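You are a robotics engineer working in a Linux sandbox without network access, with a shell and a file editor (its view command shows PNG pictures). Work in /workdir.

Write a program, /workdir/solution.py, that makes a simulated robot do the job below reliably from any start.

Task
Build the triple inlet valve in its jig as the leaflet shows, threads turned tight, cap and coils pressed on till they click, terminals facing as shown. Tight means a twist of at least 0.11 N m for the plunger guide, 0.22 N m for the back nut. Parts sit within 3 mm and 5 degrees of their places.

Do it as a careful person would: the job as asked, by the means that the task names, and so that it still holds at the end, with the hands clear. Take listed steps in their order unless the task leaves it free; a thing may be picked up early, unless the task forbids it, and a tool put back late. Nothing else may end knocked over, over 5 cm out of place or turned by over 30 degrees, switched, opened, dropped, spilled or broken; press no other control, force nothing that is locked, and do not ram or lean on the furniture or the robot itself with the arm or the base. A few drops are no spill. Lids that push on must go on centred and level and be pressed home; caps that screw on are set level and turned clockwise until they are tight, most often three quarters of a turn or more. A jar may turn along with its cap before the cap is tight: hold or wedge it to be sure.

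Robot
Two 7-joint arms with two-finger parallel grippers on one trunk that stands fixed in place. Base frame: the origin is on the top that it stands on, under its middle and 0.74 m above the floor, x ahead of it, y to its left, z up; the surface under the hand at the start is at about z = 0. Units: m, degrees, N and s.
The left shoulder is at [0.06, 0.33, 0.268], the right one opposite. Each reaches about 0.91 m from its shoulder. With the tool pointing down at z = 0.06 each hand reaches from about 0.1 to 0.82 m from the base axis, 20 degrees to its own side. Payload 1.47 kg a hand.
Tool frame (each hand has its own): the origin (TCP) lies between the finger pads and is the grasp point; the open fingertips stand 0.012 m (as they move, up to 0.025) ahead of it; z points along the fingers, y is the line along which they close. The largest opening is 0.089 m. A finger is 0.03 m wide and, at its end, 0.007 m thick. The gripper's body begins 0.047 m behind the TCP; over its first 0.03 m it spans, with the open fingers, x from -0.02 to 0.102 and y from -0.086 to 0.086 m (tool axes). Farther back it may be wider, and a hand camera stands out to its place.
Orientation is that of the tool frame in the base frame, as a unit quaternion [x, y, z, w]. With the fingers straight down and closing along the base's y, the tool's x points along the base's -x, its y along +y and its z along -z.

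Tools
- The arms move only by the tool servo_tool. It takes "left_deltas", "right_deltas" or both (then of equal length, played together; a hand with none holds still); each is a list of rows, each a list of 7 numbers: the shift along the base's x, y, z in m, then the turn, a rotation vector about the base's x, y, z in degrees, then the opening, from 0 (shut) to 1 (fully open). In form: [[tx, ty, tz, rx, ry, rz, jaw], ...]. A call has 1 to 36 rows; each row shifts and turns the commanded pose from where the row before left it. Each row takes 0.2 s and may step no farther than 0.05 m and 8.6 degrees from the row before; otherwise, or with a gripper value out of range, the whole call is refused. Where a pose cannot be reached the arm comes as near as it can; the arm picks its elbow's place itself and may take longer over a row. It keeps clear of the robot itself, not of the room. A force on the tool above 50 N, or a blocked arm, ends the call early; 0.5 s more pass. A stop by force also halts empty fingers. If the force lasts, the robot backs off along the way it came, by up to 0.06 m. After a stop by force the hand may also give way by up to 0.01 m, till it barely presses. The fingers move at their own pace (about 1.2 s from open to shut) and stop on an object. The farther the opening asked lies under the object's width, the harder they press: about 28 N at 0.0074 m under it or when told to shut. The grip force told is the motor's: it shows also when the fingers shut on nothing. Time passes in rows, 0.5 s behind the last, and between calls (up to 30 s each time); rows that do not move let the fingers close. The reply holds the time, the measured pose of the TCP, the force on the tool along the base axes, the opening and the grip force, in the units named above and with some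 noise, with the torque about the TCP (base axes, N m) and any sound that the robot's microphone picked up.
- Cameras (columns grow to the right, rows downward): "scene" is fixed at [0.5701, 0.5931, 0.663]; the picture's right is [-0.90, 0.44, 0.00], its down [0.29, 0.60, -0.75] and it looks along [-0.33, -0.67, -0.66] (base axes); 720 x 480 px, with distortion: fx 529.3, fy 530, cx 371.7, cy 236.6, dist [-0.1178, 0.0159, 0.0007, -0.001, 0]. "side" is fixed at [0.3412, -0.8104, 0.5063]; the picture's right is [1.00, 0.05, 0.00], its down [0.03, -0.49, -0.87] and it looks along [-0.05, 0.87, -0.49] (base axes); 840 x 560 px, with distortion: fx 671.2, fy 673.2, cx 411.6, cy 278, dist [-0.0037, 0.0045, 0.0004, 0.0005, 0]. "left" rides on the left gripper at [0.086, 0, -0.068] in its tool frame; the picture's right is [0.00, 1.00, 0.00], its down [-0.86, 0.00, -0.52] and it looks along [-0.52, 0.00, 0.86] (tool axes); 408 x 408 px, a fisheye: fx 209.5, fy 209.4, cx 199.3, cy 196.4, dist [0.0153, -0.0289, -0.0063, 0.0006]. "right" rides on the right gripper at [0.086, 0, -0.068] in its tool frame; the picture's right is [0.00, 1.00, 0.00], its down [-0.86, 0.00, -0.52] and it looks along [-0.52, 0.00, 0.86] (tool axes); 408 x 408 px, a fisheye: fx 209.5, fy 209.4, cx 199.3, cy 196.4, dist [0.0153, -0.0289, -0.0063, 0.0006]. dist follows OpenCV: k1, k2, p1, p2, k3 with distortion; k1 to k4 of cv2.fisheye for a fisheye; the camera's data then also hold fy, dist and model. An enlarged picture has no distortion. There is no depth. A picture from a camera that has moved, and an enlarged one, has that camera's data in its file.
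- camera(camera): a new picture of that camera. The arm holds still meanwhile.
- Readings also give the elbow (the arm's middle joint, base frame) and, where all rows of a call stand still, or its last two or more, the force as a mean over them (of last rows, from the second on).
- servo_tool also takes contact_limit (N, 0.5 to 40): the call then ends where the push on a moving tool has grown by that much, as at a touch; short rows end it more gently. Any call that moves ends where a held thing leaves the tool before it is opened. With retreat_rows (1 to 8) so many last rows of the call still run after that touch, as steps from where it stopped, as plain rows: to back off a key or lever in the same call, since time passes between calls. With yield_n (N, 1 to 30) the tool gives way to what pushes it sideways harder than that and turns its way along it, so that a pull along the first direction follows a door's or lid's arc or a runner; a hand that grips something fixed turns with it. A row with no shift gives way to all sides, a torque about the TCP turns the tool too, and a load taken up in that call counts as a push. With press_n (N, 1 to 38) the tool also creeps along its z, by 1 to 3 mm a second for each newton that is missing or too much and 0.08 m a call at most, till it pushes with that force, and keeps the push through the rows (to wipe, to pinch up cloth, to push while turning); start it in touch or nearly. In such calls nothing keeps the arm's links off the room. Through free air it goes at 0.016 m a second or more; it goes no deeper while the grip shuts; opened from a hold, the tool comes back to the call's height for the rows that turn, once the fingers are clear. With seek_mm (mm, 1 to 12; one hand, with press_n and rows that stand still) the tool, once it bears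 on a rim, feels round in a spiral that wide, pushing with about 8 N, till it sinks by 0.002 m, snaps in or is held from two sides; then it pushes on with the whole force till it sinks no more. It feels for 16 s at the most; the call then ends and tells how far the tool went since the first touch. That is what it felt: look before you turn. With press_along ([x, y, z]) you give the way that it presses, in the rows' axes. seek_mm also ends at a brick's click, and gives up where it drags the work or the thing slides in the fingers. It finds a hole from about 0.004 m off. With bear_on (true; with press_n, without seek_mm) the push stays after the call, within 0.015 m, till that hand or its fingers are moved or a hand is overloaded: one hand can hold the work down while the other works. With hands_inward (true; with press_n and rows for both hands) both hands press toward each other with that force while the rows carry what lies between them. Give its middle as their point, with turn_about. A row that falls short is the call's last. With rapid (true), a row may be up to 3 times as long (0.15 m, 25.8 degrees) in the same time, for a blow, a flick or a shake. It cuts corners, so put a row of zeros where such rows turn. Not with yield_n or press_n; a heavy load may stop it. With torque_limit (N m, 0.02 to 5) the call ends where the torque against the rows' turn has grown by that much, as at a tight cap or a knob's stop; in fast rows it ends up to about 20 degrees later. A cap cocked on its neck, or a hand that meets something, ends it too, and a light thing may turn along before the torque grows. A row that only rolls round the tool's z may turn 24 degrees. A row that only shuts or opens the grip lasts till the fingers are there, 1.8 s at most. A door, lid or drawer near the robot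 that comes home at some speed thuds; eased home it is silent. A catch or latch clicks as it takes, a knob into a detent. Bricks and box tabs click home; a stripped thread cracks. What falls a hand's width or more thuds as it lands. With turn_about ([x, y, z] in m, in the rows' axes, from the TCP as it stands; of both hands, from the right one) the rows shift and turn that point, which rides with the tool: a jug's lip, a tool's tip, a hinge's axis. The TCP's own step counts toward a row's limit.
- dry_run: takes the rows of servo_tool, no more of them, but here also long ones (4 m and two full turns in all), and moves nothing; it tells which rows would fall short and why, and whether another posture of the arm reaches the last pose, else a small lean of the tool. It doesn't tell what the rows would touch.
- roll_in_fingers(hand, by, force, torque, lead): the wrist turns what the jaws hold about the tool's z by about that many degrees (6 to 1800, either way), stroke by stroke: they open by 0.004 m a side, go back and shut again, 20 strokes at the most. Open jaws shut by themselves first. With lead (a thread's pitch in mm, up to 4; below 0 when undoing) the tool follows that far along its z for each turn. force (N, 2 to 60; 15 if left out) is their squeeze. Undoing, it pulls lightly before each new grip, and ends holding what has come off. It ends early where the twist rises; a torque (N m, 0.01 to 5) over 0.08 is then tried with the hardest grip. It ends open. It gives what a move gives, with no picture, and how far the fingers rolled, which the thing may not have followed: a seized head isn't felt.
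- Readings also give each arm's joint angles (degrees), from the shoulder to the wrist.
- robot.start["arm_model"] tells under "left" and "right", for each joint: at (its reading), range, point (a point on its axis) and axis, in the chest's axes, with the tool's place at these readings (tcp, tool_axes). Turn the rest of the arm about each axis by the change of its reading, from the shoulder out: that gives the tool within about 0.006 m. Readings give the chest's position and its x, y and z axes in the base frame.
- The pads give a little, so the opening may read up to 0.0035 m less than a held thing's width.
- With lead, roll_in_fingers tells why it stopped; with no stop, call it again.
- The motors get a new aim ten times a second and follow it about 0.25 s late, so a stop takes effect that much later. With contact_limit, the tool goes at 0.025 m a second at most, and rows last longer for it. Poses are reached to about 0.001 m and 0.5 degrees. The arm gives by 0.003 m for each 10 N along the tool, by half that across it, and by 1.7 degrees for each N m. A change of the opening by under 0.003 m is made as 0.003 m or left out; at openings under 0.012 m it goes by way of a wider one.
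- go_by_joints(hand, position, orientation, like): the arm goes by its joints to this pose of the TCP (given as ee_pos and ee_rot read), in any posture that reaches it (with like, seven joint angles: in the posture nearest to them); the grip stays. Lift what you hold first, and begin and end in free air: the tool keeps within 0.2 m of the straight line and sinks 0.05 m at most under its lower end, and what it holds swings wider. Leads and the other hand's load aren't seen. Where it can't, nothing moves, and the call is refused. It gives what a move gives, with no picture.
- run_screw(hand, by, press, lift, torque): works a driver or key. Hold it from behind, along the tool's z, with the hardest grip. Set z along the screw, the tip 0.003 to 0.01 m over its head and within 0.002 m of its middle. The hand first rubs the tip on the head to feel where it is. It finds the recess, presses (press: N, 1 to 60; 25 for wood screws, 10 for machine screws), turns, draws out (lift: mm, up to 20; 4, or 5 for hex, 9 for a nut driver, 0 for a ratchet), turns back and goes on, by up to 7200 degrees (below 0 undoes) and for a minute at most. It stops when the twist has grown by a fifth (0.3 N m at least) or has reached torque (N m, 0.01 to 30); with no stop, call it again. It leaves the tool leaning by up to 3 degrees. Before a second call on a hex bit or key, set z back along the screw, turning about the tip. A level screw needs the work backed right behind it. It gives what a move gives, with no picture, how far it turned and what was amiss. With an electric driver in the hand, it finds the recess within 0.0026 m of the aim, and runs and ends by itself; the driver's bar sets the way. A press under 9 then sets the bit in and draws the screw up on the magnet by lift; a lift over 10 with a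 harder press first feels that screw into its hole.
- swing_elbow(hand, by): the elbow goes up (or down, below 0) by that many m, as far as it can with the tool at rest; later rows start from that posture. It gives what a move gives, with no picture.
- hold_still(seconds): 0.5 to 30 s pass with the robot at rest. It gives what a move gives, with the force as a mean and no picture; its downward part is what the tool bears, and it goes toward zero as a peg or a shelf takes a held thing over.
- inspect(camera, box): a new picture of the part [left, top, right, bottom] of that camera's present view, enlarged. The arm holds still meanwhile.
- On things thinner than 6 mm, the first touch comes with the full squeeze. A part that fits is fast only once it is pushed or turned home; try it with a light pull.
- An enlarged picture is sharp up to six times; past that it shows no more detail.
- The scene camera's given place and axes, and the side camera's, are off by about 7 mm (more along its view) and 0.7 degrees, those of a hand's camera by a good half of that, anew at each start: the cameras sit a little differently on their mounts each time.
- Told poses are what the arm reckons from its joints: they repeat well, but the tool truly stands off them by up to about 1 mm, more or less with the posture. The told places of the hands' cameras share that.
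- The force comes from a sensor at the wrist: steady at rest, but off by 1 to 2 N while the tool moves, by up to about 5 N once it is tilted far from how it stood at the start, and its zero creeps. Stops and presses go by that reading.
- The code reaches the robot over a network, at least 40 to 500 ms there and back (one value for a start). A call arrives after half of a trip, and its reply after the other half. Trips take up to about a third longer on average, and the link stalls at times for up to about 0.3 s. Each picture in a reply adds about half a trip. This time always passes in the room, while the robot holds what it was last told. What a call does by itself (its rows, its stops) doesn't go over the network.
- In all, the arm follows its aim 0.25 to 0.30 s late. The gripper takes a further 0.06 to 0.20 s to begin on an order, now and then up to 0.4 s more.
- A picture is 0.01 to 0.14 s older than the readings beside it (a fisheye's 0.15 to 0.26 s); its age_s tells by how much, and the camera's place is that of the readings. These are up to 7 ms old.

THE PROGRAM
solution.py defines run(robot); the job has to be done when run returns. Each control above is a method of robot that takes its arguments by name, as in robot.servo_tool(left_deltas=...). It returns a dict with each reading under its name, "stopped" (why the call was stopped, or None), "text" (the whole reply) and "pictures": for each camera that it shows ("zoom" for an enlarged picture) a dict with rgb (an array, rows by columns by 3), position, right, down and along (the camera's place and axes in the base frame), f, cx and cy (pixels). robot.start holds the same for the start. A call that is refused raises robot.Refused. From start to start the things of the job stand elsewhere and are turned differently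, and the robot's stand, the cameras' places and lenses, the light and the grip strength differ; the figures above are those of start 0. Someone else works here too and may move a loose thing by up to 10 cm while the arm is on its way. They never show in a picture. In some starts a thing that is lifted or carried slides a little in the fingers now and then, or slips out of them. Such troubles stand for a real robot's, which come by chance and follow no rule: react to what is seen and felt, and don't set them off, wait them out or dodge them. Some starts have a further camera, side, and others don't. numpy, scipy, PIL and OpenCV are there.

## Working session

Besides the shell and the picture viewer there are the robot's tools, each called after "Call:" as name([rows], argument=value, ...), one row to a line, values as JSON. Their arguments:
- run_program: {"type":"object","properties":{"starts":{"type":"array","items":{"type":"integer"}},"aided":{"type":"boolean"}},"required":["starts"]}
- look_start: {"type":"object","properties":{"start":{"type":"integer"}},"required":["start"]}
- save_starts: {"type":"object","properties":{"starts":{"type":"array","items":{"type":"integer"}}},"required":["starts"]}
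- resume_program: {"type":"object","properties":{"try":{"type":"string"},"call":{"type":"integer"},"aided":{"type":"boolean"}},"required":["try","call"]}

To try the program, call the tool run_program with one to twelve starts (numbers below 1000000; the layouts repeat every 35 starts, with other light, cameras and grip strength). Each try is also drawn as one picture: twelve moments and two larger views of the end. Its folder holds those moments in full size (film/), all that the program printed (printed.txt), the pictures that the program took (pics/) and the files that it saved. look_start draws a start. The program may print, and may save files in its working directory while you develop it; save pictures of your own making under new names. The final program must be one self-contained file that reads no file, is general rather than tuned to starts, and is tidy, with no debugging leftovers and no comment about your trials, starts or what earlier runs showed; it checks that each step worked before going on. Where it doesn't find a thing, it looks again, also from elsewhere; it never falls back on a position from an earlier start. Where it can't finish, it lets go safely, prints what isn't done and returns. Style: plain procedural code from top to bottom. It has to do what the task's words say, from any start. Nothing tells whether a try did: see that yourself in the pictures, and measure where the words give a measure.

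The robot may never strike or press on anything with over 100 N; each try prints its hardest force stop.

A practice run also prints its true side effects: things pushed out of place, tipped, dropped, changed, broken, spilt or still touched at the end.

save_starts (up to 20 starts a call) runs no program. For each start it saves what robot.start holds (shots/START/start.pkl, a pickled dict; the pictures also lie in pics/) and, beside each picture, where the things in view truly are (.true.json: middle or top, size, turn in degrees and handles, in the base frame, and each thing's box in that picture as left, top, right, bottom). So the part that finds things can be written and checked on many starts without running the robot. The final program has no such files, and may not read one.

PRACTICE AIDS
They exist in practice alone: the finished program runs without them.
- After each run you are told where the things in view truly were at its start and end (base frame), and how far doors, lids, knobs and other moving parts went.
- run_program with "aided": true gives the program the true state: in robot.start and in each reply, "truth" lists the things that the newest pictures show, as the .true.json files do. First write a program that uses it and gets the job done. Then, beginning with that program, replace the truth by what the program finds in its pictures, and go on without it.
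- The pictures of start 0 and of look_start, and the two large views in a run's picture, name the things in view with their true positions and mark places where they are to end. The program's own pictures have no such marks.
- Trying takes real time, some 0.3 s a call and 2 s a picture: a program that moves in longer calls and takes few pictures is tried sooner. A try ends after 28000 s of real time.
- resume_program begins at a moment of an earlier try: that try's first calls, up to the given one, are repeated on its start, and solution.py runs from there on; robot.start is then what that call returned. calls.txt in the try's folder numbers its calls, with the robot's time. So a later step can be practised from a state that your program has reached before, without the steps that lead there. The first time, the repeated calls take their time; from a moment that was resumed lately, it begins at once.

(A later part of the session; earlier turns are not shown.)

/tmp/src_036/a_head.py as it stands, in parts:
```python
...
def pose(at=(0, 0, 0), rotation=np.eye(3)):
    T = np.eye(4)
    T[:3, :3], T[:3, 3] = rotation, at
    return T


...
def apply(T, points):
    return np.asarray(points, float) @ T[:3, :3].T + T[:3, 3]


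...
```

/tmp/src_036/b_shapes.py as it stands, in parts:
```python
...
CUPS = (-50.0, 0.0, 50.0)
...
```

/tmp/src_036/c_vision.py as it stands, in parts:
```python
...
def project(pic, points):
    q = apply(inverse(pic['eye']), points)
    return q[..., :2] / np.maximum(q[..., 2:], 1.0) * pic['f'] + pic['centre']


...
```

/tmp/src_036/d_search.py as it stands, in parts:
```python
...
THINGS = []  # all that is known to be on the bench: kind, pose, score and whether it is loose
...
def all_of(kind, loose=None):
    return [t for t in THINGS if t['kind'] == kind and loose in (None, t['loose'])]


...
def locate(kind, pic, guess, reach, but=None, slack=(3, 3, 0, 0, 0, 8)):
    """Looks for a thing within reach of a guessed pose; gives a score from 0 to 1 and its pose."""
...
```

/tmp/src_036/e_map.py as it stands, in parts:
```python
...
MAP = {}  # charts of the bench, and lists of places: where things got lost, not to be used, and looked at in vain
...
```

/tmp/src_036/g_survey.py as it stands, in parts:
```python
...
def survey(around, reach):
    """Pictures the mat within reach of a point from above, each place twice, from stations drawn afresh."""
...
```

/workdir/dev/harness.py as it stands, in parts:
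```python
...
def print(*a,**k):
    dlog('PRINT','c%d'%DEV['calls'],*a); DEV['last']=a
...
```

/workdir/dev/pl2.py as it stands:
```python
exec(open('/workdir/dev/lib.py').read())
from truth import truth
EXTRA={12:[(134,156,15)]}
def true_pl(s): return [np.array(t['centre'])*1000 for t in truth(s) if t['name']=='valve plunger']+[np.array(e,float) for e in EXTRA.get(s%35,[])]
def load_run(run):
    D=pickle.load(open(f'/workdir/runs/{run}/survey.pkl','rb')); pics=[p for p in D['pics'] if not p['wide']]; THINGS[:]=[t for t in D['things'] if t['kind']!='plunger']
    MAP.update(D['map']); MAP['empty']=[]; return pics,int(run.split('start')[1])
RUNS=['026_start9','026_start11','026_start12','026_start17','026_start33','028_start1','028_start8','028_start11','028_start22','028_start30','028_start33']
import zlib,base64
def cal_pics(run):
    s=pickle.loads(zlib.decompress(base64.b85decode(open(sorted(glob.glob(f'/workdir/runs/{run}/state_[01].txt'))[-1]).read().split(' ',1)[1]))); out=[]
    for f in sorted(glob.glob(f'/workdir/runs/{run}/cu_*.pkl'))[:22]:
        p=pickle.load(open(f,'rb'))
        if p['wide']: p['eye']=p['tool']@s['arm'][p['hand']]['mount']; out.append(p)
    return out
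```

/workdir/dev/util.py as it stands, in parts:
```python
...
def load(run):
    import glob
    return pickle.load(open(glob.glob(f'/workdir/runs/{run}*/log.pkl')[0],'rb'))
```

```bash
cd /workdir; cat src/c_vision.py; cat dev/mk.py; cat dev/harness.py 2>/dev/null | head -150; ls dev
```

```text
# ---------------------------------------------------------------- finding a shape in pictures

MAT_HUE = np.array([-0.25, -0.16])


def project(pic, points):
    q = apply(inverse(pic['eye']), points)
    return q[..., :2] / np.maximum(q[..., 2:], 1.0) * pic['f'] + pic['centre']


def rays(pic, pixels):
    q = (np.asarray(pixels, float) - pic['centre']) / pic['f']
    return unit(np.concatenate([q, np.ones(q.shape[:-1] + (1,))], -1) @ pic['eye'][:3, :3].T)


def on_level(pic, pixels, height):
    d, eye = rays(pic, pixels), pic['eye'][:3, 3]
    return eye + d * (height - eye[2]) / np.minimum(d[..., 2:], -1e-3)


def in_frame(pic, pixels, margin=2):
    return ((pixels >= margin) & (pixels <= np.array(pic['rgb'].shape[1::-1]) - 1 - margin)).all(-1)


def mm_per_pixel(pic, point):
    return max(apply(inverse(pic['eye']), point)[2], 1.0) / pic['f']


def colour_maps(rgb):
    """How well each pixel suits each colour, judged against the mat; the map of AIR is the mat itself."""
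    smooth = cv2.GaussianBlur(rgb.astype(np.float32), (0, 0), 0.8) + 4
    hue = np.log(smooth[..., [0, 2]] / smooth[..., 1:2])
    mat_hue, mat_level = MAT_HUE, 105.0
    for reach in (0.12, 0.08):
        near = norm(hue - mat_hue, axis=-1) < reach
        if near.mean() > 0.05:
            mat_hue, mat_level = np.median(hue[near], 0), np.median(smooth[..., 1][near])
    a, b = np.moveaxis(hue - mat_hue, -1, 0)
    level = smooth[..., 1] / mat_level

    def over(value, start, full):
        return np.clip((value - start) / (full - start), 0, 1)

    mat = over(np.hypot(a, b), 0.15, 0.08) * over(level, 0.25, 0.4)
    plain = (1 - mat) * over(np.hypot(a - 0.25, b - 0.12), 0.35, 0.22)
    maps = {AIR: mat, DARK: (1 - 0.4 * mat) * over(level, 0.85, 0.55) * over(np.hypot(a - 0.2, b - 0.1), 0.5, 0.3),
            GREY: plain * over(level, 0.3, 0.5), LIGHT: plain * over(level, 0.45, 0.8),
            RED: over(a, 0.6, 0.9), GREEN: over(a + b, -0.25, -0.5) * over(a, -0.1, -0.25),
            BLUE: over(b, 0.35, 0.6) * over(a, 0.3, 0.1), BRASS: over(a - b, 0.25, 0.45) * over(a, 0.9, 0.6) * over(b, 0.05, -0.1),
            METAL: over(norm(np.log(smooth / (cv2.medianBlur(rgb, 41) + 4.0)), axis=-1), 0.08, 0.3),
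            PAPER: plain * over(level, 1.0, 1.2)}
    return np.array([maps[c] for c in range(len(maps))], np.float32)


def edge_maps(rgb):
    """How clear an edge each pixel shows, for each of eight directions of its normal."""
    smooth = cv2.GaussianBlur(np.log(rgb.astype(np.float32) + 25), (0, 0), 0.7)
    gx, gy = cv2.Sobel(smooth, cv2.CV_32F, 1, 0) / 8, cv2.Sobel(smooth, cv2.CV_32F, 0, 1) / 8
    xx, yy, xy = (gx * gx).sum(-1), (gy * gy).sum(-1), (gx * gy).sum(-1)
    strength, angle = np.tanh(np.sqrt(xx + yy) / 0.08), 0.5 * np.arctan2(2 * xy, xx - yy)
    return np.array([strength * np.cos(angle - k * np.pi / 8) ** 8 for k in range(8)], np.float32)


def reduced(pic, factor):
    """A smaller copy of the picture with its edge and colour maps."""
    size = max(16, int(pic['rgb'].shape[1] * min(factor, 1)))
    factor = size / pic['rgb'].shape[1]
    rgb = cv2.resize(pic['rgb'], None, fx=factor, fy=factor, interpolation=cv2.INTER_AREA)
    maps = np.uint8(255 * np.concatenate([edge_maps(rgb), colour_maps(rgb)]))
    return dict(eye=pic['eye'], f=pic['f'] * factor, centre=(pic['centre'] + 0.5) * factor - 0.5, rgb=rgb,
                maps=np.pad(maps, ((0, 0), (1, 1), (1, 1))))


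def unblocked(points, eye, blockers):
    free = np.ones(len(points), bool)
    for model, T in blockers:
        back = inverse(T)
        starts, goal = apply(back, points), apply(back, eye)
        way = unit(goal - starts)
        near = norm(np.cross(model['middle'] - starts, way), axis=1) < model['radius']
        free[near] &= cast(model, starts[near] + way[near], way[near]) == AIR
    return free


def seen_edges(model, T, pic, blockers=(), most=2000):
    """The model's edge points that the picture can show: in the model's frame, as pixels, and their normals."""
    eye = apply(inverse(T), pic['eye'][:3, 3])
    way = unit(eye - model['points'])
    front1, front2 = (way * model['n1']).sum(1) > 0, (way * model['n2']).sum(1) > 0
    k = np.flatnonzero((front1 != front2) | (model['crease'] & front1))
    k = k[np.linspace(0, len(k) - 1, min(len(k), most)).astype(int)]
    outward = unit(model['n1'][k] * front1[k, None] + model['n2'][k] * front2[k, None])
    outside = model['points'][k] + (outward + 1.5 * way[k]) * model['cell']
    k = k[cast(model, outside, way[k]) == AIR]
    k = k[unblocked(apply(T, model['points'][k]), pic['eye'][:3, 3], blockers)]
    pixels = project(pic, apply(T, model['points'][k]))
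    along = unit(project(pic, apply(T, model['points'][k] + 0.1 * unit(np.cross(model['n1'][k], model['n2'][k])))) - pixels)
    return model['points'][k], pixels, along[:, ::-1] * [-1, 1]


def seen_colours(model, T, pic, blockers=()):
    """Pixels on and just around the model, and the colour that each should show."""
    box = project(pic, apply(T, model['rough']))
    low, high = box.min(0), box.max(0)
    step = np.sqrt((high - low).prod() / 300)
    pixels = np.stack(np.meshgrid(*[np.arange(a - 1.5 * step, b + 2 * step, step) for a, b in zip(low, high)]), -1)
    way = rays(pic, pixels.reshape(-1, 2))
    eye = pic['eye'][:3, 3]
    colours = cast(model, apply(inverse(T), eye), way @ T[:3, :3]).reshape(pixels.shape[:2])
    if model is MODELS['plunger'] and T[2, 2] < 0.5:  # steel looks grey where it faces up
        colours = np.select([colours == METAL, colours == GREY], [GREY, METAL], np.int64(colours))
    keep = ndimage.binary_dilation(colours > 0, iterations=2).ravel()
    depth = np.where(colours.ravel() > 0, norm(apply(T, model['middle']) - eye), (eye[2] + 3) / np.maximum(-way[:, 2], 0.1))
    keep &= unblocked(eye + way * depth[:, None], eye, blockers)
    return pixels.reshape(-1, 2)[keep], colours.ravel()[keep]


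def colour_weights(colours):
    """Small patches of a colour count for more than their area."""
    weights = np.bincount(colours, minlength=1)[colours] ** -0.5
    return weights / (weights.sum() + 1e-9)


def agreement(model, T, small, blockers, shifts):
    """How well a reduced picture shows the model's edges and colours, with the model moved by each of the shifts."""
    _, pixels, normals = seen_edges(model, T, small, blockers, 300)
    patches, colours = seen_colours(model, T, small, blockers)
    channels = np.r_[np.round(np.arctan2(normals[:, 1], normals[:, 0]) * 8 / np.pi).astype(int) % 8, 8 + colours]
    weights = np.r_[np.full(len(pixels), 0.5 / max(len(pixels), 1)), 0.5 * colour_weights(colours)].astype(np.float32)
    middle, maps = apply(T, model['middle']), small['maps']
    moved = np.float32(project(small, middle + shifts) - project(small, middle) + 1.5)
    u, v = (np.float32(np.r_[pixels, patches].T)[..., None] + moved.T[:, None]).astype(np.int32)
    return weights @ maps[channels[:, None], np.clip(v, 0, maps.shape[1] - 1), np.clip(u, 0, maps.shape[2] - 1)] / 255


def slide(model, T, smalls, reach, blockers):
    """Slides the posed model over the ground; gives the best score that the pictures agree on and the pose that has it."""
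    step = max(model['radius'] / 26, min(model['radius'] / 13, reach / 6))
    along = step * np.arange(-int(reach / step), int(reach / step) + 1)
    shifts = np.stack(np.meshgrid(along, along, [0.0]), -1).reshape(-1, 3)
    scores = np.mean([agreement(model, T, small, hidden, shifts) for small, hidden in zip(smalls, blockers)], 0)
    return scores.max(), shifted(T, shifts[scores.argmax()])


def edges_across(pic, pixels, normals, reach):
    """Along each normal: the offsets, in pixels, of the edges within reach and how clear they are."""
    smooth = cv2.GaussianBlur(pic['rgb'].astype(np.float32), (0, 0), 0.9)
    offsets = np.arange(-np.ceil(reach) - 2, np.ceil(reach) + 3)
    line = pixels[:, None] + offsets[:, None] * normals[:, None]
    profile = sum(cv2.remap(smooth, np.float32(line + side * normals[:, None, ::-1] * [-1, 1]), None,
                            cv2.INTER_LINEAR, borderMode=cv2.BORDER_REPLICATE) for side in (-1.5, 0, 1.5)) / 3
    slope = norm(profile[:, 2:] - profile[:, :-2], axis=-1) / 2
    before, here, after = slope[:, :-2], slope[:, 1:-1], slope[:, 2:]
    peak = (here > before) & (here >= after)
    exact = offsets[2:-2] + peak * 0.5 * (before - after) / np.minimum(before - 2 * here + after, -1e-6)
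    contrast = np.maximum(here - 0.6, 0) / (profile[:, 2:-2].mean(-1) + 25)
    return exact, peak * np.tanh(contrast / 0.05)


def fit(model, T, pics, slack, blockers=None, axes=np.eye(3), start=1.5):
    """Draws the model's edges onto the pictures' edges. slack is how far the pose may be off along and
    about the axes (0 holds it fast). Gives the pose, the share of edges found, and the matched points."""
    slack = np.array(slack, float)
    free, moved = slack > 0, np.zeros(6)
    for blur in (start, start / 2.5, 0.0):
        middle, views = apply(T, model['middle']), []
        for k, pic in enumerate(pics):
            points, pixels, normals = seen_edges(model, T, pic, blockers[k] if blockers else ())
            inside = in_frame(pic, pixels, 4)
            if inside.sum() >= 10:
                scale = mm_per_pixel(pic, middle)
                sigma = max(blur / scale, 0.2 / scale, 0.8)
                points, pixels, normals = points[inside], pixels[inside], normals[inside]
                views.append((pic, points, pixels, normals, sigma, *edges_across(pic, pixels, normals, 3 * sigma + 1)))
        if not views:
            return T, 0.0, []
        for _ in range(6):
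            H, g, found, matches = np.zeros((6, 6)), np.zeros(6), [], []
            middle = apply(T, model['middle'])
            for pic, points, pixels, normals, sigma, offsets, clear in views:
                here = apply(T, points)
                now = project(pic, here)
                gaps = offsets - ((now - pixels) * normals).sum(1)[:, None]
                votes = clear * np.exp(-0.5 * (gaps / sigma) ** 2)
                total = votes.sum(1)
                gap, weight = (votes * gaps).sum(1) / (total + 1e-9), total / (total + 0.3)
                pull = np.stack([((project(pic, here + 0.01 * e) - now) * normals).sum(1) * 100 for e in axes.T], 1)
                J = np.c_[pull, np.radians(np.cross((here - middle) @ axes, pull))]
                H += J.T @ (J * weight[:, None]) / sigma ** 2
                g += J.T @ (gap * weight) / sigma ** 2
                found.append(np.minimum(total, 1))
                matches.append((points, now + gap[:, None] * normals, normals, weight))
            prior, step = 10 / slack[free] ** 2, np.zeros(6)
            step[free] = np.linalg.solve(H[np.ix_(free, free)] + np.diag(prior), g[free] - prior * moved[free])
            moved += step
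            spin = turn(*axes @ step[3:])
            T = pose(middle + axes @ step[:3] - spin @ middle, spin) @ T
    return T, np.concatenate(found).mean(), matches

# usage: mk.py [stop=N] [from=RUNDIR:step] [extra.py]
import sys,glob,ast
s=''.join(open(f).read() for f in sorted(glob.glob('/workdir/src/[a-z]_*.py')))+open('/workdir/dev/harness.py').read()
for a in sys.argv[1:]:
    if a.startswith('stop='): s+="DEV['stop']=%d\n"%int(a[5:])
    elif a.startswith('from='):
        r,n=a[5:].split(':'); c,st=open(sorted(glob.glob(f'/workdir/runs/{r}*'))[0]+f'/state_{n}.txt').read().split(' ',1); s+="DEV['state']=%r\n"%st; print('resume at call',c)
    else: s+=open(a).read()
ast.parse(s); open('/workdir/solution.py','w').write(s); print(len(s))


import pickle, zlib, base64, time
DEV = dict(stop=99, state=None, calls=0, n=0, t=0)
_log = open('log.txt', 'w')
def dlog(*a):
    _print(*a, file=_log, flush=True)
class Proxy:
    def __init__(self, robot):
        self.r, self.start, self.Refused = robot, robot.start, robot.Refused
    def __getattr__(self, name):
        def call(**kw):
            DEV['calls'] += 1
            try:
                rep = getattr(self.r, name)(**kw)
            except self.Refused as e:
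                dlog(DEV['calls'], name, 'REFUSED', e); raise
            DEV['t'] = rep.get('time', DEV['t'])
            if name == 'inspect': DEV['truth'] = rep.get('truth') or []
            hand = kw.get('hand') or ('left' if 'left_deltas' in kw else 'right')
            opts = {k: v for k, v in kw.items() if 'deltas' not in k and k != 'box'}
            if name == 'dry_run':
                dlog(DEV['calls'], name, hand, rep['text'].replace(' hand would fall short','')[:250].replace('\n', ' '))
            elif name != 'inspect':
                extra = [l for l in rep['text'].split('\n') if not l.startswith(('left_', 'right_', 'chest', 'time', 'left joints', 'right joints'))]
                dlog(DEV['calls'], 't%.0f' % DEV['t'], name[:5], hand[0], len(kw.get(hand + '_deltas', [])), ' '.join('%s=%s'%(k[:5],v) for k,v in opts.items() if k not in ('hand','press_along')), '[%.1f %.1f %.1f]'%tuple(np.array(rep[hand + '_ee_pos']) * 1000), 'F %.0f %.0f %.1f'%tuple(rep[hand + '_contact_force']), 'w%.1f g%.0f' % (rep[hand + '_gripper_width'] * 1000, rep[hand + '_gripper_force']), 'j %.0f %.0f %.0f' % tuple(rep[hand + '_joint angles'][4:]), ' '.join(extra).replace('the force on the tool changed by as much as was asked','TOUCH').split('; the commanded')[0][:200], 'HEARD %r' % rep['heard'] if 'heard' in rep else '')
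            return rep
        return call
_connect,_take_step,_find_things,_run,_sight_seat,_lower_onto,_has_slid,_locate,_print=connect,take_step,find_things,run,sight_seat,lower_onto,has_slid,locate,print
ALL=list(STEPS)
def print(*a,**k):
    dlog('PRINT','c%d'%DEV['calls'],*a); DEV['last']=a
def connect(robot):
    robot = Proxy(robot)
    if not DEV['state']:
        return _connect(robot)
    s = pickle.loads(zlib.decompress(base64.b85decode(DEV['state'])))
    LINK.update(robot=robot,clicked=False,setbacks=0,time=0); THINGS[:] = s['things']; MAP.update(s['map']); DEV['calls'] = s['calls']
    for h in HANDS: ARM[h].update(dict(failed=[]),**s['arm'][h])
    for t in THINGS: t.setdefault('done',True)
    map_clutter(); STEPS[:]=ALL[s['n']:DEV['stop']]
def run(robot):
    STEPS[:]=ALL[:DEV['stop']]
    try: _run(robot)
    except Exception:
        import traceback; tb=traceback.format_exc(); dlog(tb); print('CRASH',' '.join(tb.split('\n')[-5:])[-330:])
    _print(*DEV['last'])
    import resource; dlog('END t%.0f cpu %.0f mem %.0f'%(DEV['t'],time.process_time(),resource.getrusage(0).ru_maxrss/1000))
def take_step(kind,spot):
    n=ALL.index((kind,spot))
    if ARM['left']['calibrated'] and DEV.get('saved')!=n: dev_state(n); DEV['saved']=n
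    if DEV['t']>DEV.get('limit',3300): raise RuntimeError('ABORT time')
    if LINK['setbacks']>=5:
        if kind=='body': raise RuntimeError('ABORT body')
        return print('SKIP',kind)
    _take_step(kind,spot)
def find_things(pics,kinds):
    _find_things(pics,kinds)
    if kinds!=['jig','body']: dev_survey(pics,kinds)
_survey=survey
def survey(around,reach):
    if reach>500:
        DEV['whole']=DEV.get('whole',0)+1
        if DEV['whole']>3: raise RuntimeError('ABORT surveys')
    pics=_survey(around,reach)
    if ARM['left']['calibrated']: dev_survey(pics,[])
    return pics
def locate(*a,**k):
    r=_locate(*a,**k); DEV.setdefault('scores',[]).append(r[0])
    if 'call' in a[1] and a[1]['suits']==('small',): dlog('   locate',a[0],'%.2f'%r[0])
    return r
def sight_seat(thing,*a):
    DEV['scores']=[]
    try: r=_sight_seat(thing,*a)
    except Setback: dlog('SEAT',thing['kind'],'x rise none score %.2f'%max(DEV['scores']+[0])); raise
    dlog('SEAT',thing['kind'],thing['hand'],'rise %.1f%s%s score %.2f'%(r[2,3]-thing['pose'][2,3],'/%.0fdeg'%wrap(yaw_of(r)-yaw_of(thing['pose'])) if thing['kind'] in('coil','bracket') else '','!'*(len(DEV['scores'])//4-1),max(DEV['scores']))); return r
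def lower_onto(hand,base,*a):
    h=ARM[hand]['held']; _lower_onto(hand,base,*a); dlog('LOWER',h['kind'][:4].ljust(4,'s'),hand,'foot %.1f'%(inverse(base['pose'])@ARM[hand]['pose']@h['in_hand'])[2,3])
def has_slid(hand):
    b=ARM[hand]['held']['in_hand']; r=_has_slid(hand)
    if r: n=ARM[hand]['held']['in_hand']; m=MODELS[ARM[hand]['held']['kind']]['middle']; dlog('SLID',ARM[hand]['held']['kind'],(apply(n,m)-apply(b,m)).round(1),turn_of(n@inverse(b)).round(1))
    return r
_plan=plan
def plan(thing,options,goals,sweep=(0,)):
    t0=time.process_time(); r=_plan(thing,options,goals,sweep)
    if r[0]: dlog('PLAN',thing['kind'],middle_of(thing).round(),'up %.2f'%thing['pose'][2,2],r[0],'w',r[1]['grip']['width'],stance(r[0],thing['pose']@inverse(r[1]['in_hand'])).round(),'gap %.0f'%column_gap(thing['pose']@inverse(r[1]['in_hand'])),'-> up %.2f'%goals[0][2,2],'cpu %.1f'%(time.process_time()-t0))
    elif options: dlog('PLAN',thing['kind'],'none of',len(options),'x',len(goals),'cpu %.1f'%(time.process_time()-t0))
    return r
def dev_state(n):
    arm = {h: dict(a, lens={k: v for k, v in a['lens'].items() if k != 'rgb'}) for h, a in ARM.items()}
    m = {k: MAP[k] for k in ('bare', 'known', 'bench', 'robot', 'lost', 'taken', 'empty')}; m['views'] = np.ones_like(MAP['views']); m['bright'] = np.round(MAP['bright'] / MAP['views'] * 3) / 3
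    open('state_%d.txt' % n, 'w').write('%d %s' % (DEV['calls'], base64.b85encode(zlib.compress(pickle.dumps(dict(things=THINGS, map=m, arm=arm, n=n, calls=DEV['calls'])))).decode()))
    dlog('=== step', n, ALL[n], 'call', DEV['calls'], 'cpu %.0f' % time.process_time())
def _slim(p):
    return {k: v for k, v in p.items() if k in ('rgb', 'f', 'centre', 'hand', 'tool', 'eye', 'width', 'suits')}
def dev_survey(pics,kinds):
    DEV['n']+=1
    pickle.dump(dict(pics=[_slim(p) for p in pics], things=THINGS, map={k: MAP[k] for k in ('bare', 'bench')}), open('survey%s.pkl'%(DEV['n'] if DEV['n']>1 else ''), 'wb'), protocol=5)
    cv2.imwrite('map.png', cv2.applyColorMap(np.uint8(np.minimum(MAP['tight'], 300) ** .6 * 8.3)[::-1, ::-1], cv2.COLORMAP_TURBO))
    dlog('survey', len(pics), [(t['kind'], round(float(t['score']), 2), middle_of(t)[:2].round().tolist()) for t in THINGS[3:]])
    print('survey%d' % DEV['n'], len(pics), *missing())
_fit, _close_up = fit, close_up
def close_up(*a, **k):
    pic = _close_up(*a, **k); pic['call'] = DEV['calls']
    pickle.dump(_slim(pic), open('cu_%04d.pkl' % DEV['calls'], 'wb'))
    return pic
def fit(model, T, pics, slack, blockers=None, axes=np.eye(3), start=1.5):
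    r = _fit(model, T, pics, slack, blockers, axes, start)
    kind = [k for k, m in MODELS.items() if m is model][0]
    if 'call' in pics[0] and pics[0]['suits']==('small',):
        d = apply(r[0], model['middle']) - apply(T, model['middle'])
        dlog('   fit', pics[0]['call'], kind, 'share %.2f' % r[1], 'moved', (d @ pics[0]['tool'][:3, :3]).round(2), (turn_of(r[0] @ inverse(T)) @ pics[0]['tool'][:3, :3]).round(1), r[0][:3, 3].round(1))
        pickle.dump((pics[0]['call'], kind, r[0], r[1], [([k for k, m in MODELS.items() if m is b][0], P) for b, P in (blockers[0] if blockers else [])]), open('fits.pkl', 'ab'))
    return r


def dev_truth(thing):
    c=[t for t in DEV.get('truth',[]) if thing['kind'] in t['name'] and (thing['kind']!='plunger' or 'guide' not in t['name']) and 'centre' in t]
    tilt=np.degrees(np.arccos(np.clip(thing['pose'][2,2],-1,1))); text='%s c%d %s tilt %.0f'%(thing['kind'],DEV['calls'],middle_of(thing).round(),tilt)
    if not c: return False,text
    t=min(c,key=lambda t:norm(1000*np.array(t['centre'])-middle_of(thing)))
    return abs(tilt-t['tilt'])>12 or norm(1000*np.array(t['centre'])-middle_of(thing))>6, text+' truth %s %s'%((1000*np.array(t['centre'])).round(),t['tilt'])
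_look_at,_examine,_search,_nudge,_views_round=look_at,examine,search,nudge,views_round
def look_at(thing,hand):
    _look_at(thing,hand); bad,text=dev_truth(thing); dlog('WRONG' if bad and not thing['fallen'] else 'LOOK',text,'fallen'*bool(thing['fallen']))
def search(*a,**k):
    r=_search(*a,**k); DEV['score']=r[0]; return r
def views_round(thing):
    pics=_views_round(thing)
    pickle.dump(dict(pics=[_slim(p) for p in pics],things=THINGS,thing=thing),open('ex_%04d.pkl'%DEV['calls'],'wb'))
    for p in pics: del p['call']
    DEV['shares']=[]; return pics
def examine(thing):
    t0=time.process_time(); r=_examine(thing); bad,text=dev_truth(thing)
    dlog('EXAM','BAD' if bad and r else 'yes' if r else 'no',text,'%.2f'%DEV['score'],np.round(DEV['shares'][-2:],2),'%.0fs'%(time.process_time()-t0)); return r
def nudge(thing):
    r=_nudge(thing); print('NUDGE',r is not None); return r
_fit2=fit
def fit(*a,**k):
    r=_fit2(*a,**k); DEV.setdefault('shares',[]).append(r[1]); return r
a.png
absent.py
b.png
base.py
build.sh
cal0.py
cal1.py
cal_left0.npy
cal_right0.npy
cu.py
e1.py
e2.py
e3.py
e4.py
e5.py
e6.py
e7.py
e8.py
fits.py
harness.py
hull.py
leaf.py
lib.py
mk.py
mos.py
pl2.py
pl3.py
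pl4.py
plset.py
polar.py
prof.py
q.py
q2.py
q3.py
q4.py
q5.py
q6.py
q7.py
q8.py
q9.py
rect.py
refine.py
rep.sh
rep2.sh
sheet.py
show.sh
spot.py
st.py
sub.py
sv.py
t1.py
t2.py
t3.py
t4.py
t5.py
test_find.py
topview.py
tp.py
truth.py
util.py
x1.py
```

```bash
cd /workdir; cat dev/test_find.py | head -40; cat > dev/hole.py <<'E'
exec(open('/workdir/dev/test_find.py').read().split("if __name__")[0])
for run in sys.argv[1:]:
    D=pickle.load(open(f'/workdir/runs/{run}/survey.pkl','rb')); THINGS[:]=D['things']; MAP.clear(); MAP.update(D['map'])
    pics=[p for p in D['pics'] if p['suits']==('large','small')]
    jig=all_of('jig')[0]
    out=[]
    for y in CUPS:
        T=jig['pose']@pose((0,y,6))
        sc=[locate('plunger',p,T,2)[0] for p in pics]
        # brightness at the spring top against the hole
        b=[]
        for p in pics:
            g=cv2.GaussianBlur(p['rgb'].astype(np.float32).mean(2),(0,0),1)
            def at(pts): 
                px=project(p,apply(jig['pose'],pts)); return cv2.remap(g,np.float32(px)[None],None,cv2.INTER_LINEAR)[0]
            a=np.radians(np.arange(0,360,30))
            b.append(at(np.c_[1.5*np.cos(a),y+1.5*np.sin(a),np.full(12,33.)]).mean()/np.median(at(np.c_[10*np.cos(a),y+10*np.sin(a),np.full(12,30.)])))
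        out.append('%.2f/%.2f b%.2f'%(np.mean(sc),np.max(sc),np.median(b)))
    print(run,len(pics),out,flush=True)
E
python3 dev/hole.py 036_start23 036_start19 036_start21 036_start24 036_start25 036_start27 035_start12 035_start13 035_start14 035_start7; python3 - <<'E'
import json,glob
for s in (23,27):
    f=sorted(glob.glob(f'/workdir/shots/{s}/pics/*scene*.true.json'))[0]
    d=json.load(open(f)); d=d if isinstance(d,list) else d.get('things',d)
    for t in d:
        if 'plunger' in t['name'] or 'jig' in t['name'] or 'stand' in t['name'] or 'holder' in t['name']: print(s,{k:v for k,v in t.items() if k!='box'})
E
```

```text
exec(open('/workdir/dev/pl2.py').read())
NAMES={'triple valve body':'body','valve diaphragm':'diaphragm','valve plunger':'plunger','valve bracket':'bracket','flow limiter':'limiter','basket filter':'filter','plunger guide':'guide','valve coil':'coil','back nut':'nut'}
def survey_pics(run):
    D=pickle.load(open(f'/workdir/runs/{run}/survey.pkl','rb')); pics=D['pics']
    if 'wide' in pics[0]:
        for p in pics: p['suits']=('large',) if p['wide'] else ('small',)
        pics+=[dict(p,suits=('large','small')) for p in cal_pics(run)]
    return D,pics
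def report(s,old):
    tr=[(NAMES.get(t['name'],t['name']),np.array(t['centre'])*1000) for t in truth(s)]; used=set(); out=[]
    for t in THINGS[3:]:
        m=middle_of(t); d=[(norm(m[:2]-c[:2]),k) for k,(n,c) in enumerate(tr) if n==t['kind']]
        was=min([norm(middle_of(o)-m) for o in old if o['kind']==t['kind']]+[99])
        if d and min(d)[0]<15: used.add(min(d)[1])
        out.append(t['kind'][:3]+'%.0f'%(100*t['score'])+('' if d and min(d)[0]<3 or was<3 else '?@%d,%d'%(m[0],m[1]))+('' if t['pose'][2,2]>.9 else 'L'))
    print(s,' '.join(out),'MISSED',[(n,c.round().tolist()) for k,(n,c) in enumerate(tr) if k not in used],missing(),flush=True)
if __name__=='__main__':
  for run in (RUNS[int(sys.argv[1])::2] if len(sys.argv[1])==1 else sys.argv[1:]):
    s=int(run.split('start')[1]); D,pics=survey_pics(run); THINGS[:]=D['things'][:3]
    MAP.clear(); MAP.update(robot=np.zeros((1,3)),empty=[]); note_ground(pics); t0=time.process_time()
    find_things(pics,list(LOOKS)); print('%.0fs'%(time.process_time()-t0),end=' '); report(s,D['things'])
036_start23 17 ['0.42/0.53 b0.35', '0.69/0.76 b0.68', '0.43/0.62 b0.33']
036_start19 16 ['0.39/0.54 b0.31', '0.42/0.61 b0.35', '0.39/0.56 b0.32']
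036_start21 17 ['0.40/0.58 b0.29', '0.44/0.59 b0.34', '0.43/0.63 b0.33']
036_start24 17 ['0.40/0.53 b0.33', '0.39/0.59 b0.36', '0.39/0.62 b0.32']
036_start25 17 ['0.42/0.53 b0.34', '0.41/0.62 b0.33', '0.40/0.52 b0.33']
036_start27 17 ['0.41/0.52 b0.32', '0.41/0.60 b0.33', '0.41/0.56 b0.32']
035_start12 17 ['0.41/0.53 b0.32', '0.40/0.61 b0.33', '0.40/0.58 b0.32']
035_start13 17 ['0.42/0.52 b0.32', '0.44/0.64 b0.34', '0.42/0.54 b0.36']
035_start14 17 ['0.40/0.51 b0.34', '0.41/0.61 b0.33', '0.42/0.54 b0.35']
035_start7 16 ['0.40/0.51 b0.35', '0.40/0.64 b0.33', '0.39/0.58 b0.31']
23 {'name': 'valve plunger', 'centre': [0.354, 0.049, 0.021], 'size': [0.008, 0.008, 0.03], 'yaw': -80.0, 'tilt': 0, 'foot_top_z': [0.006, 0.036]}
23 {'name': 'valve plunger', 'centre': [0.378, 0.21, 0.015], 'size': [0.008, 0.008, 0.03], 'yaw': -131.0, 'tilt': 0, 'foot_top_z': [0.0, 0.03]}
23 {'name': 'valve plunger', 'centre': [0.441, 0.423, 0.015], 'size': [0.008, 0.008, 0.03], 'yaw': -13.0, 'tilt': 0, 'foot_top_z': [0.0, 0.03]}
23 {'name': 'plunger guide', 'centre': [0.431, 0.266, 0.015], 'size': [0.031, 0.031, 0.047], 'yaw': 69.0, 'tilt': 90, 'foot_top_z': [0.0, 0.031]}
23 {'name': 'plunger guide', 'centre': [0.057, 0.15, 0.015], 'size': [0.031, 0.031, 0.047], 'yaw': -172.0, 'tilt': 90, 'foot_top_z': [0.0, 0.031]}
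23 {'name': 'plunger guide', 'centre': [0.416, -0.077, 0.015], 'size': [0.031, 0.031, 0.047], 'yaw': 124.0, 'tilt': 90, 'foot_top_z': [0.0, 0.031]}
27 {'name': 'valve plunger', 'centre': [0.324, 0.194, 0.021], 'size': [0.008, 0.008, 0.03], 'yaw': 176.0, 'tilt': 0, 'foot_top_z': [0.006, 0.036]}
27 {'name': 'valve plunger', 'centre': [0.397, 0.232, 0.015], 'size': [0.008, 0.008, 0.03], 'yaw': 44.0, 'tilt': 0, 'foot_top_z': [0.0, 0.03]}
27 {'name': 'valve plunger', 'centre': [0.343, 0.17, 0.021], 'size': [0.008, 0.008, 0.03], 'yaw': -92.0, 'tilt': 0, 'foot_top_z': [0.006, 0.036]}
27 {'name': 'plunger guide', 'centre': [0.395, 0.372, 0.015], 'size': [0.031, 0.031, 0.047], 'yaw': -175.0, 'tilt': 90, 'foot_top_z': [0.0, 0.031]}
27 {'name': 'plunger guide', 'centre': [0.379, 0.554, 0.015], 'size': [0.031, 0.031, 0.047], 'yaw': -87.0, 'tilt': 90, 'foot_top_z': [0.0, 0.031]}
27 {'name': 'plunger guide', 'centre': [0.164, 0.301, 0.015], 'size': [0.031, 0.031, 0.047], 'yaw': 77.0, 'tilt': 90, 'foot_top_z': [0.0, 0.031]}
```

```bash
cd /workdir; cat src/e_map.py | sed -n 60,200p; cat src/f_arm.py; cat dev/q8.py
```

```text
    """How far the fingertips stand ahead of the TCP; they swing back as they open."""
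    return np.sqrt(55 ** 2 - (width / 2 - 9) ** 2) - 29.8


def box_points(xs, ys, zs, step):
    axes = [np.linspace(a, b, int(abs(b - a) / step) + 2) for a, b in (xs, ys, zs)]
    points = np.stack(np.meshgrid(*axes, indexing='ij'), -1)
    shell = np.ones(points.shape[:3], bool)
    shell[1:-1, 1:-1, 1:-1] = False
    return points[shell]


HAND_BODY = np.vstack([box_points(*box, 11) for box in (
    ((-26, 26), (-52, 52), (-70, -47)), ((-38, 38), (-52, 52), (-150, -70)), ((-58, -33), (-17, 17), (-118, -80)),
    ((72, 108), (-18, 18), (-97, -63)), ((37, 90), (-8, 8), (-125, -90)), ((-42, 42), (-42, 42), (-300, -150)))])


@functools.lru_cache(200)
def hand_points(width, opening=None):
    """Points of the fingers, as they close from an opening to a width, and of the rest of the hand."""
    inner, outer, tip = width / 2, (opening or width) / 2, tip_ahead(width)
    finger = np.vstack([box_points((-13.5, 13.5), (inner, outer + 7), (tip - 3, tip), 3),
                        box_points((-15.5, 15.5), (inner, outer + 7), (tip - 41, tip - 2.5), 3.5),
                        box_points((-9, 9), (outer + 7, outer + 13.5), (tip - 45, tip - 8), 4)])
    knuckle = np.vstack([box_points((-14, 14), (outer, outer + 20 + 12 * k), (tip - 53 - 11 * k, tip - 42 - 11 * k), 11)
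                         for k in range(3)])
    return np.vstack([finger, finger * [1, -1, 1]]), np.vstack([knuckle, knuckle * [1, -1, 1], HAND_BODY])


def gap_under(T, points, chart):
    points = apply(T, points)
    cells, z = map_cells(points), points[:, 2]
    return (z - np.maximum(MAP[chart][cells], BOOM[chart][cells] * (z > UNDER_BOOM))).min()


def meets_boom(T, points, chart):
    points = apply(T, points)
    return ((points[:, 2] > UNDER_BOOM + 4 * (chart == 'exact')) & (points[:, 2] < BOOM[chart][map_cells(points)])).any()


def above(T, height=HOVER):
    return shifted(T, height * UP)


def hover_over(T, width):
    """The pose that the hand comes from and goes back to: a little up, then back along the fingers as far as is free."""
    (fingers, rest), hover = hand_points(width), T
    least = min(gap_under(T, rest, 'loose'), 8)
    for farther in (above(T, CLEAR) @ pose((0, 0, -back)) for back in np.linspace(0, HOVER - CLEAR, 10)):
        if meets_boom(farther, fingers, 'tight') or gap_under(farther, rest, 'loose') < least:
            break
        hover = farther
    return hover


def spare_room(T, shape):
    """How much lower the hand could go; under 0, how much higher it would have to be."""
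    return min(gap_under(T, shape[0], 'tight') - 1.2, gap_under(T, shape[1], 'loose') - 8)


def has_room(T, shape):
    return spare_room(T, shape) > 0


def down(heading, lean=0.0):
    """The tool's rotation with its camera towards heading; a positive lean raises the camera's side."""
    return turn(z=heading) @ turn(x=180) @ turn(y=lean)


def stance(hand, T):
    """A tool pose as the wrist's bearing and distance from the shoulder, the TCP's height, twist and lean."""
    out = apply(T, (0, 0, -240))[:2] - SHOULDER[hand]
    bearing = np.degrees(np.arctan2(out[1], out[0]))
    twist = wrap(np.degrees(np.arctan2(T[1, 1], T[0, 1])) + 90 - bearing)
    return np.array([bearing, norm(out), T[2, 3], twist, np.degrees(np.arctan2(T[2, 0], -T[2, 2]))])


def from_stance(hand, values):
    bearing, distance, height, twist, lean = values
    R = down(bearing + twist, lean)
    return pose(np.r_[SHOULDER[hand] + distance * turn(z=bearing)[:2, 0] + 240 * R[:2, 2], height], R)


def column_gap(T):
    """Roughly how much nearer to an arm's column the robot would let the gripper come."""
    out = min((T[:2, 3] - column for column in SHOULDER.values()), key=norm)
    return norm(out) - 95 - 42 * (unit(out) @ T[:2, 1]) ** 4


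def comfortable(hand, T):
    """Whether a pose suits the arm. Fingers that point too far outward would fold the wrist backwards."""
    bearing, distance, _, twist, _ = stance(hand, T)
    return (abs(bearing) < 150 and 175 < distance < 740 and abs(twist) < 163 and turn(z=bearing)[:, 0] @ T[:3, 2] < 0.15 + distance / 1300
            and column_gap(T) > -8 and stance(other(hand), T)[1] > 135)


def route(hand, start, goal, points, wound=0.0):
    """Waypoints that swing round the shoulder, lifted to clear whatever lies below; None if walled in.
    wound is the twist that the wrist's own joint tells at the start."""
    a, b = stance(hand, start), stance(hand, goal)
    if min(abs(a[3]), abs(wound)) > 110:
        a[3] = wound + wrap(a[3] - wound)
    length = max(np.radians(abs(b[0] - a[0])) * max(a[1], b[1]), norm(goal[:2, 3] - start[:2, 3]),
                 2.5 * abs(b[3] + b[0] - a[3] - a[0]), 3.5 * abs(b[4] - a[4]))
    if length < 4:
        return [goal]
    count = int(length / 20) + 2
    way = [start] + [from_stance(hand, a + (b - a) * k / count) for k in range(1, count)] + [goal]
    heights = np.array([T[2, 3] + max(0.0, min(22, length) - gap_under(T, points, 'loose' if length > 12 else 'tight'))
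                        for T in way])
    heights = ndimage.maximum_filter1d(heights, 3)
    heights = np.max([h - 20 * abs(np.arange(count + 1) - k) for k, h in enumerate(heights)], 0)
    way = [shifted(T, UP * (h - T[2, 3])) for T, h in zip(way, heights)]
    climbs = [shifted(T, UP * rise) for T, h in ((start, heights[0]), (goal, heights[-1])) for rise in np.arange(15, h - T[2, 3], 15)]
    ceiling = np.clip(max(start[2, 3], goal[2, 3]), TRAVEL_HEIGHT, 450) + 1
    if heights.max() > ceiling or any(meets_boom(T, points, 'exact') for T in way + climbs):
        return None
    return way + [goal]


# ---------------------------------------------------------------- moving and looking

HANDS = ('left', 'right')
SIDE_OF = dict(left=1, right=-1)
FULL_OPENING = 88.7
ARM = dict(left={}, right={})  # the newest readings, the opening asked, the camera's mount and the thing held
LINK = {}


class Setback(Exception):
    """A step did not go as planned; the job looks again and goes on from what it finds."""


def note(reply):
    """Keeps the readings. The aim is the commanded pose, drawn only part of the way to each measured one."""
    for hand in HANDS:
        ARM[hand].update(pose=pose(1000 * np.array(reply[hand + '_ee_pos']),
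                                   Rotation.from_quat(reply[hand + '_ee_rot']).as_matrix()),
                         width=1000 * reply[hand + '_gripper_width'], grip=reply[hand + '_gripper_force'],
                         elbow=1000 * np.array(reply[hand + '_elbow']), joints=reply[hand + '_joint angles'])
        measured, aim = ARM[hand]['pose'], ARM[hand].get('aim', pose())
        miss = measured[:3, 3] - aim[:3, 3]
        ARM[hand]['aim'] = shifted(measured, -0.7 * miss * (norm(miss) < 1.6 and not reply.get('stopped')))
    LINK['time'] = reply['time']
    LINK['clicked'] |= any(sound in str(reply.get('heard')) for sound in ('snap', 'click'))
    return reply


def told_eye(picture):
    axes = Rotation.from_matrix(np.column_stack([picture[k] for k in ('right', 'down', 'along')])).as_matrix()
    return pose(1000 * np.array(picture['position']), axes)


def straightened(shot):
    """A whole picture of any camera, without its lens's distortion."""
    lens = np.array([[shot['f'], 0, shot['cx']], [0, shot['fy'], shot['cy']], [0, 0, 1]])
    if shot['model'] == 'fisheye':
        f, rgb = 120.0, cv2.fisheye.undistortImage(shot['rgb'], lens, shot['dist'], Knew=np.c_[np.eye(3, 2) * 120, lens[:, 2]])
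    else:
        f, rgb = shot['f'], cv2.undistort(shot['rgb'], lens, shot['dist'])
    return dict(rgb=rgb, f=f, centre=lens[:2, 2], eye=told_eye(shot), tool=None)


def connect(robot):
    LINK.update(robot=robot, clicked=False, setbacks=0)
    note(robot.start)
    for hand, arm in ARM.items():
        lens = robot.start['pictures'][hand]
        arm.update(lens=lens, mount=inverse(arm['pose']) @ told_eye(lens), calibrated=False, jaw=FULL_OPENING, held=None,
                   failed=[])
    THINGS[:] = [dict(kind=kind, pose=pose(), score=1.0, loose=False) for kind in ('mast', 'boom')] + [
        dict(kind='column', pose=pose((*SHOULDER[hand], 0)), score=1.0, loose=False) for hand in HANDS]
    MAP.clear()
    MAP.update(lost=[], taken=[], empty=[])
    MAP['robot'] = np.vstack([apply(arm['pose'], HAND_BODY * 1.25) for arm in ARM.values()])
    note_ground([straightened(shot) for shot in robot.start['pictures'].values()])
    map_clutter()


def rows_along(hand, way, step, twist):
    rows, last = [], ARM[hand]['aim']
    for T in way:
        shift, spin = T[:3, 3] - last[:3, 3], turn_of(T[:3, :3] @ last[:3, :3].T)
        count = int(np.ceil(max(norm(shift) / step, norm(spin) / twist) - 1e-4))
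        if count:
            rows += [[*map(float, shift / count / 1000), *map(float, spin / count), ARM[hand]['jaw'] / FULL_OPENING]] * count
            last = T
    return rows


def still(hand, count):
    return [[0.0] * 6 + [ARM[hand]['jaw'] / FULL_OPENING]] * count


def play(hand, rows, **options):
    for k in range(0, len(rows), 36):
        reply = LINK['robot'].servo_tool(**{hand + '_deltas': rows[k:k + 36]}, **options)
        aim = ARM[hand]['aim'] = shifted(ARM[hand]['aim'], 1000 * np.sum(rows[k:k + 36], 0)[:3])
        note(reply)
        if 'out of reach' in reply['text'] and norm((aim - ARM[hand]['pose'])[:3, 3]) > 2.5:
            reply = dict(reply, stopped='it fell short')
        if reply['stopped']:
            break
    return reply


def move(hand, way, step=30.0, rest=1, **options):
    return play(hand, rows_along(hand, way, step, 8) + still(hand, rest), **options)


def set_opening(hand, width):
    ARM[hand]['jaw'] = float(np.clip(width, 0, FULL_OPENING))
    for _ in range(3):
        if not play(hand, still(hand, 2))['stopped']:
            break


def bulk(hand, width=None):
    """All points that travel with the tool, with the fingers as they are or this far apart."""
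    held = ARM[hand]['held']
    fingers, rest = hand_points(width or max(ARM[hand]['width'], ARM[hand]['jaw']))
    load = [apply(held['in_hand'], MODELS[held['kind']]['rough'])] if held else []
    return np.vstack([fingers[::3], rest] + load)


def raised(hand, T):
    return above(T, max(0.0, 15 - gap_under(T, bulk(hand), 'loose')))


def draw_up(hand):
    here = ARM[hand]['pose']
    return move(hand, [above(here, CLEAR), hover_over(here, ARM[hand]['width'])], step=15, rest=0)


def way_round(hand, stops, width=None):
    """A way through these poses that the room allows, or None."""
    way, points, wound = [ARM[hand]['pose']], bulk(hand, width), SIDE_OF[hand] * ARM[hand]['joints'][6]
    for stop in stops:
        leg = route(hand, way[-1], stop, points, wound * (len(way) == 1))
        if leg is None:
            return None
        way += leg
    return way


def sidesteps(hand, T):
    """The stops that a way may make next to one of its ends: none, one farther from the robot, one drawn in."""
    out = min((T[:3, 3] * (1, 1, 0) - (*post, 0) for post in POSTS), key=norm)
    bearing, _, _, twist, _ = stance(hand, T)
    return [[], [raised(hand, shifted(T, 90 * unit(out)))], [from_stance(hand, (bearing, 215, TRAVEL_HEIGHT, twist / 2, 0))]]


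def objection(hand, way, width=None):
    """Asks the robot whether the arm can follow these waypoints from where it stands; gives '' if it can."""
    bends = [0.0] + [norm(a[:3, 3] - 2 * b[:3, 3] + c[:3, 3]) + 9 * (k % 3 == 0)
                     for k, (a, b, c) in enumerate(zip(way, way[1:], way[2:]))] + [1e9]
    rows = rows_along(hand, [way[k] for k in sorted(np.argsort(bends[-len(way):])[-30:])], 1000, 120)
    rows = [row[:6] + [min(width / FULL_OPENING, 1.0)] if width else row for row in rows]
    try:
        text = LINK['robot'].dry_run(**{hand + '_deltas': rows[:36]})['text'] if rows else ''
    except LINK['robot'].Refused as refusal:
        return str(refusal)
    return text if 'fall short' in text else ''


def way_to(hand, goal, then=(), width=None):
    """The simplest way that the room allows and the arm can follow, going on to the poses of then; or None."""
    leaving, coming = sidesteps(hand, ARM[hand]['pose']), sidesteps(hand, goal)
    for i, j in ((0, 0), (1, 0), (0, 1), (1, 1), (2, 2), (1, 2), (2, 1)):
        way = way_round(hand, leaving[i] + coming[j] + [goal], width)
        why_not = objection(hand, way + list(then), width) if way else 'no room'
        if not why_not:
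            return way
        if then and 'no clear posture' in why_not:
            break
    return None


def follow(hand, way, rest):
    """Goes along a way. The elbow wanders to the side meanwhile, where it would meet the robot, so it is raised again."""
    arm, stopped = ARM[hand], move(hand, way, rest=rest)['stopped']
    if stopped or norm((arm['pose'] - way[-1])[:3, 3]) > 6:
        raise Setback('the %s hand did not arrive: %s' % (hand, stopped or 'it fell short'))
    if abs(turn(z=stance(hand, arm['pose'])[0])[:2, 1] @ (arm['elbow'][:2] - SHOULDER[hand])) > 80:
        note(LINK['robot'].swing_elbow(hand=hand, by=0.3))
        move(hand, way[-1:], rest=2)
    if arm['joints'][5] < -10 and arm['pose'][2, 2] > -0.66:
        raise Setback('the %s wrist hangs too low' % hand)


def travel(hand, goal, rest=3):
    way = way_to(hand, goal)
    if way is None:
        raise Setback('there is no free way for the %s hand' % hand)
    follow(hand, way, rest)


def park(hand):
    """Takes a hand out of the other one's way, to the outermost place that the bench has room for."""
    for bearing in SIDE_OF[hand] * np.array([45, 70, 95, 20, 0, -20]):
        spot = from_stance(hand, (bearing, 280, TRAVEL_HEIGHT, -np.clip(bearing, -45, 45), 0))
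        if norm(ARM[hand]['pose'] - spot) < 8:
            return
        way = way_to(hand, spot)
        if way:
            return follow(hand, way, 0)


def right_wrist(hand):
    """Brings a wrist that has flipped over back to its usual posture, high over open bench."""
    arm = ARM[hand]
    for bearing in SIDE_OF[hand] * np.array([0, -25, 25, -50, 50]):
        spot = from_stance(hand, (bearing, 320, 260, 0, 0))
        crowded = MAP['clutter'][::CELL, ::CELL][norm(GROUND - spot[:3, 3] * (1, 1, 0), axis=-1) < 260].max() > 180
        way = arm['joints'][5] < 0 and not crowded and way_to(hand, spot)
        if way:
            park(other(hand))
            follow(hand, way, 0)
        if way and arm['joints'][5] < 0:
            with contextlib.suppress(LINK['robot'].Refused):
                note(LINK['robot'].go_by_joints(hand=hand, position=list(spot[:3, 3] / 1000), like=[*arm['joints'][:4], 0, 70, 0],
                                                orientation=list(Rotation.from_matrix(spot[:3, :3]).as_quat())))


def other(hand):
    return HANDS[1 - HANDS.index(hand)]


def picture(hand, box, suits=('small',)):
    arm = ARM[hand]
    shot = LINK['robot'].inspect(camera=hand, box=[float(v) for v in box])['pictures']['zoom']
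    return dict(rgb=shot['rgb'], f=shot['f'], centre=np.array([shot['cx'], shot['cy']]), hand=hand, tool=arm['pose'],
                eye=arm['pose'] @ arm['mount'], width=arm['width'], suits=suits)


def close_up(hand, point, half, suits=('small',)):
    """An enlarged picture that shows at least half (mm) to each side of a point."""
    lens, q = ARM[hand]['lens'], apply(inverse(ARM[hand]['pose'] @ ARM[hand]['mount']), point)
    angle = np.arctan2(norm(q[:2]), q[2])
    radius = lens['f'] * angle * (1 + sum(k * angle ** (2 * n + 2) for n, k in enumerate(lens['dist'])))
    size = np.clip(lens['f'] * np.arctan(half / norm(q)), 30, 150)
    centre = np.clip(np.array([lens['cx'], lens['cy']]) + radius * unit(q[:2]), size, 407 - size)
    return picture(hand, np.r_[centre - size, centre + size], suits)


def tiles(hand):
    return [picture(hand, (u, v, u + 115, v + 115)) for v in (45, 140) for u in (90, 195)] + [
        picture(hand, (85, 45, 315, 275), ('large',))]


def viewpoint(hand, point, heading, lean, distance):
    """The tool pose whose camera looks straight at a point from a distance."""
    eye = pose((0, 0, 0), down(heading, lean)) @ ARM[hand]['mount']
    return pose(point - distance * eye[:3, 2] - eye[:3, 3], down(heading, lean))


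def bearing_of(hand, point):
    return np.degrees(np.arctan2(*(point[:2] - SHOULDER[hand])[::-1]))

exec(open('/workdir/dev/st.py').read())
run,n,kind=sys.argv[1:4]
load_state(run,int(n)); LINK.update(setbacks=0)
for h in HANDS:
    ARM[h]['pose']=from_stance(h,(SIDE_OF[h]*45,280,330,-SIDE_OF[h]*45,0)); ARM[h]['joints']=[0]*7; ARM[h]['held']=None
print([(t['kind'],middle_of(t).round()[:2].tolist()) for t in THINGS if t['loose']])
thing=all_of(kind,loose=True)[int(sys.argv[4]) if len(sys.argv)>4 else 0]
map_room(but=thing)
m=middle_of(thing); c=map_cells(m)
crop=MAP['exact'][c[0]-200:c[0]+200,c[1]-200:c[1]+200]
im=cv2.applyColorMap(np.uint8(np.minimum(crop,300)**.6*8.3)[::-1,::-1],cv2.COLORMAP_TURBO); cv2.circle(im,(200,200),5,(255,255,255),1); cv2.imwrite('/workdir/dev/a.png',cv2.resize(im,None,fx=1.5,fy=1.5))
options = grasps(thing, GRIPS[kind], (0, 15, -15, 30, -30, 38, -37, 45, 52, 60), range(-16, 17, 2))
print(m,len(options))
for h in HANDS:
    ok=[(c,T) for c,T,g in options if comfortable(h,T)]
    print(h,len(ok),[ (stance(h,T).round().tolist(),round(norm(hover_over(T,16)-T))) for c,T in sorted(ok,key=lambda o:o[0])[:400:20]])
```

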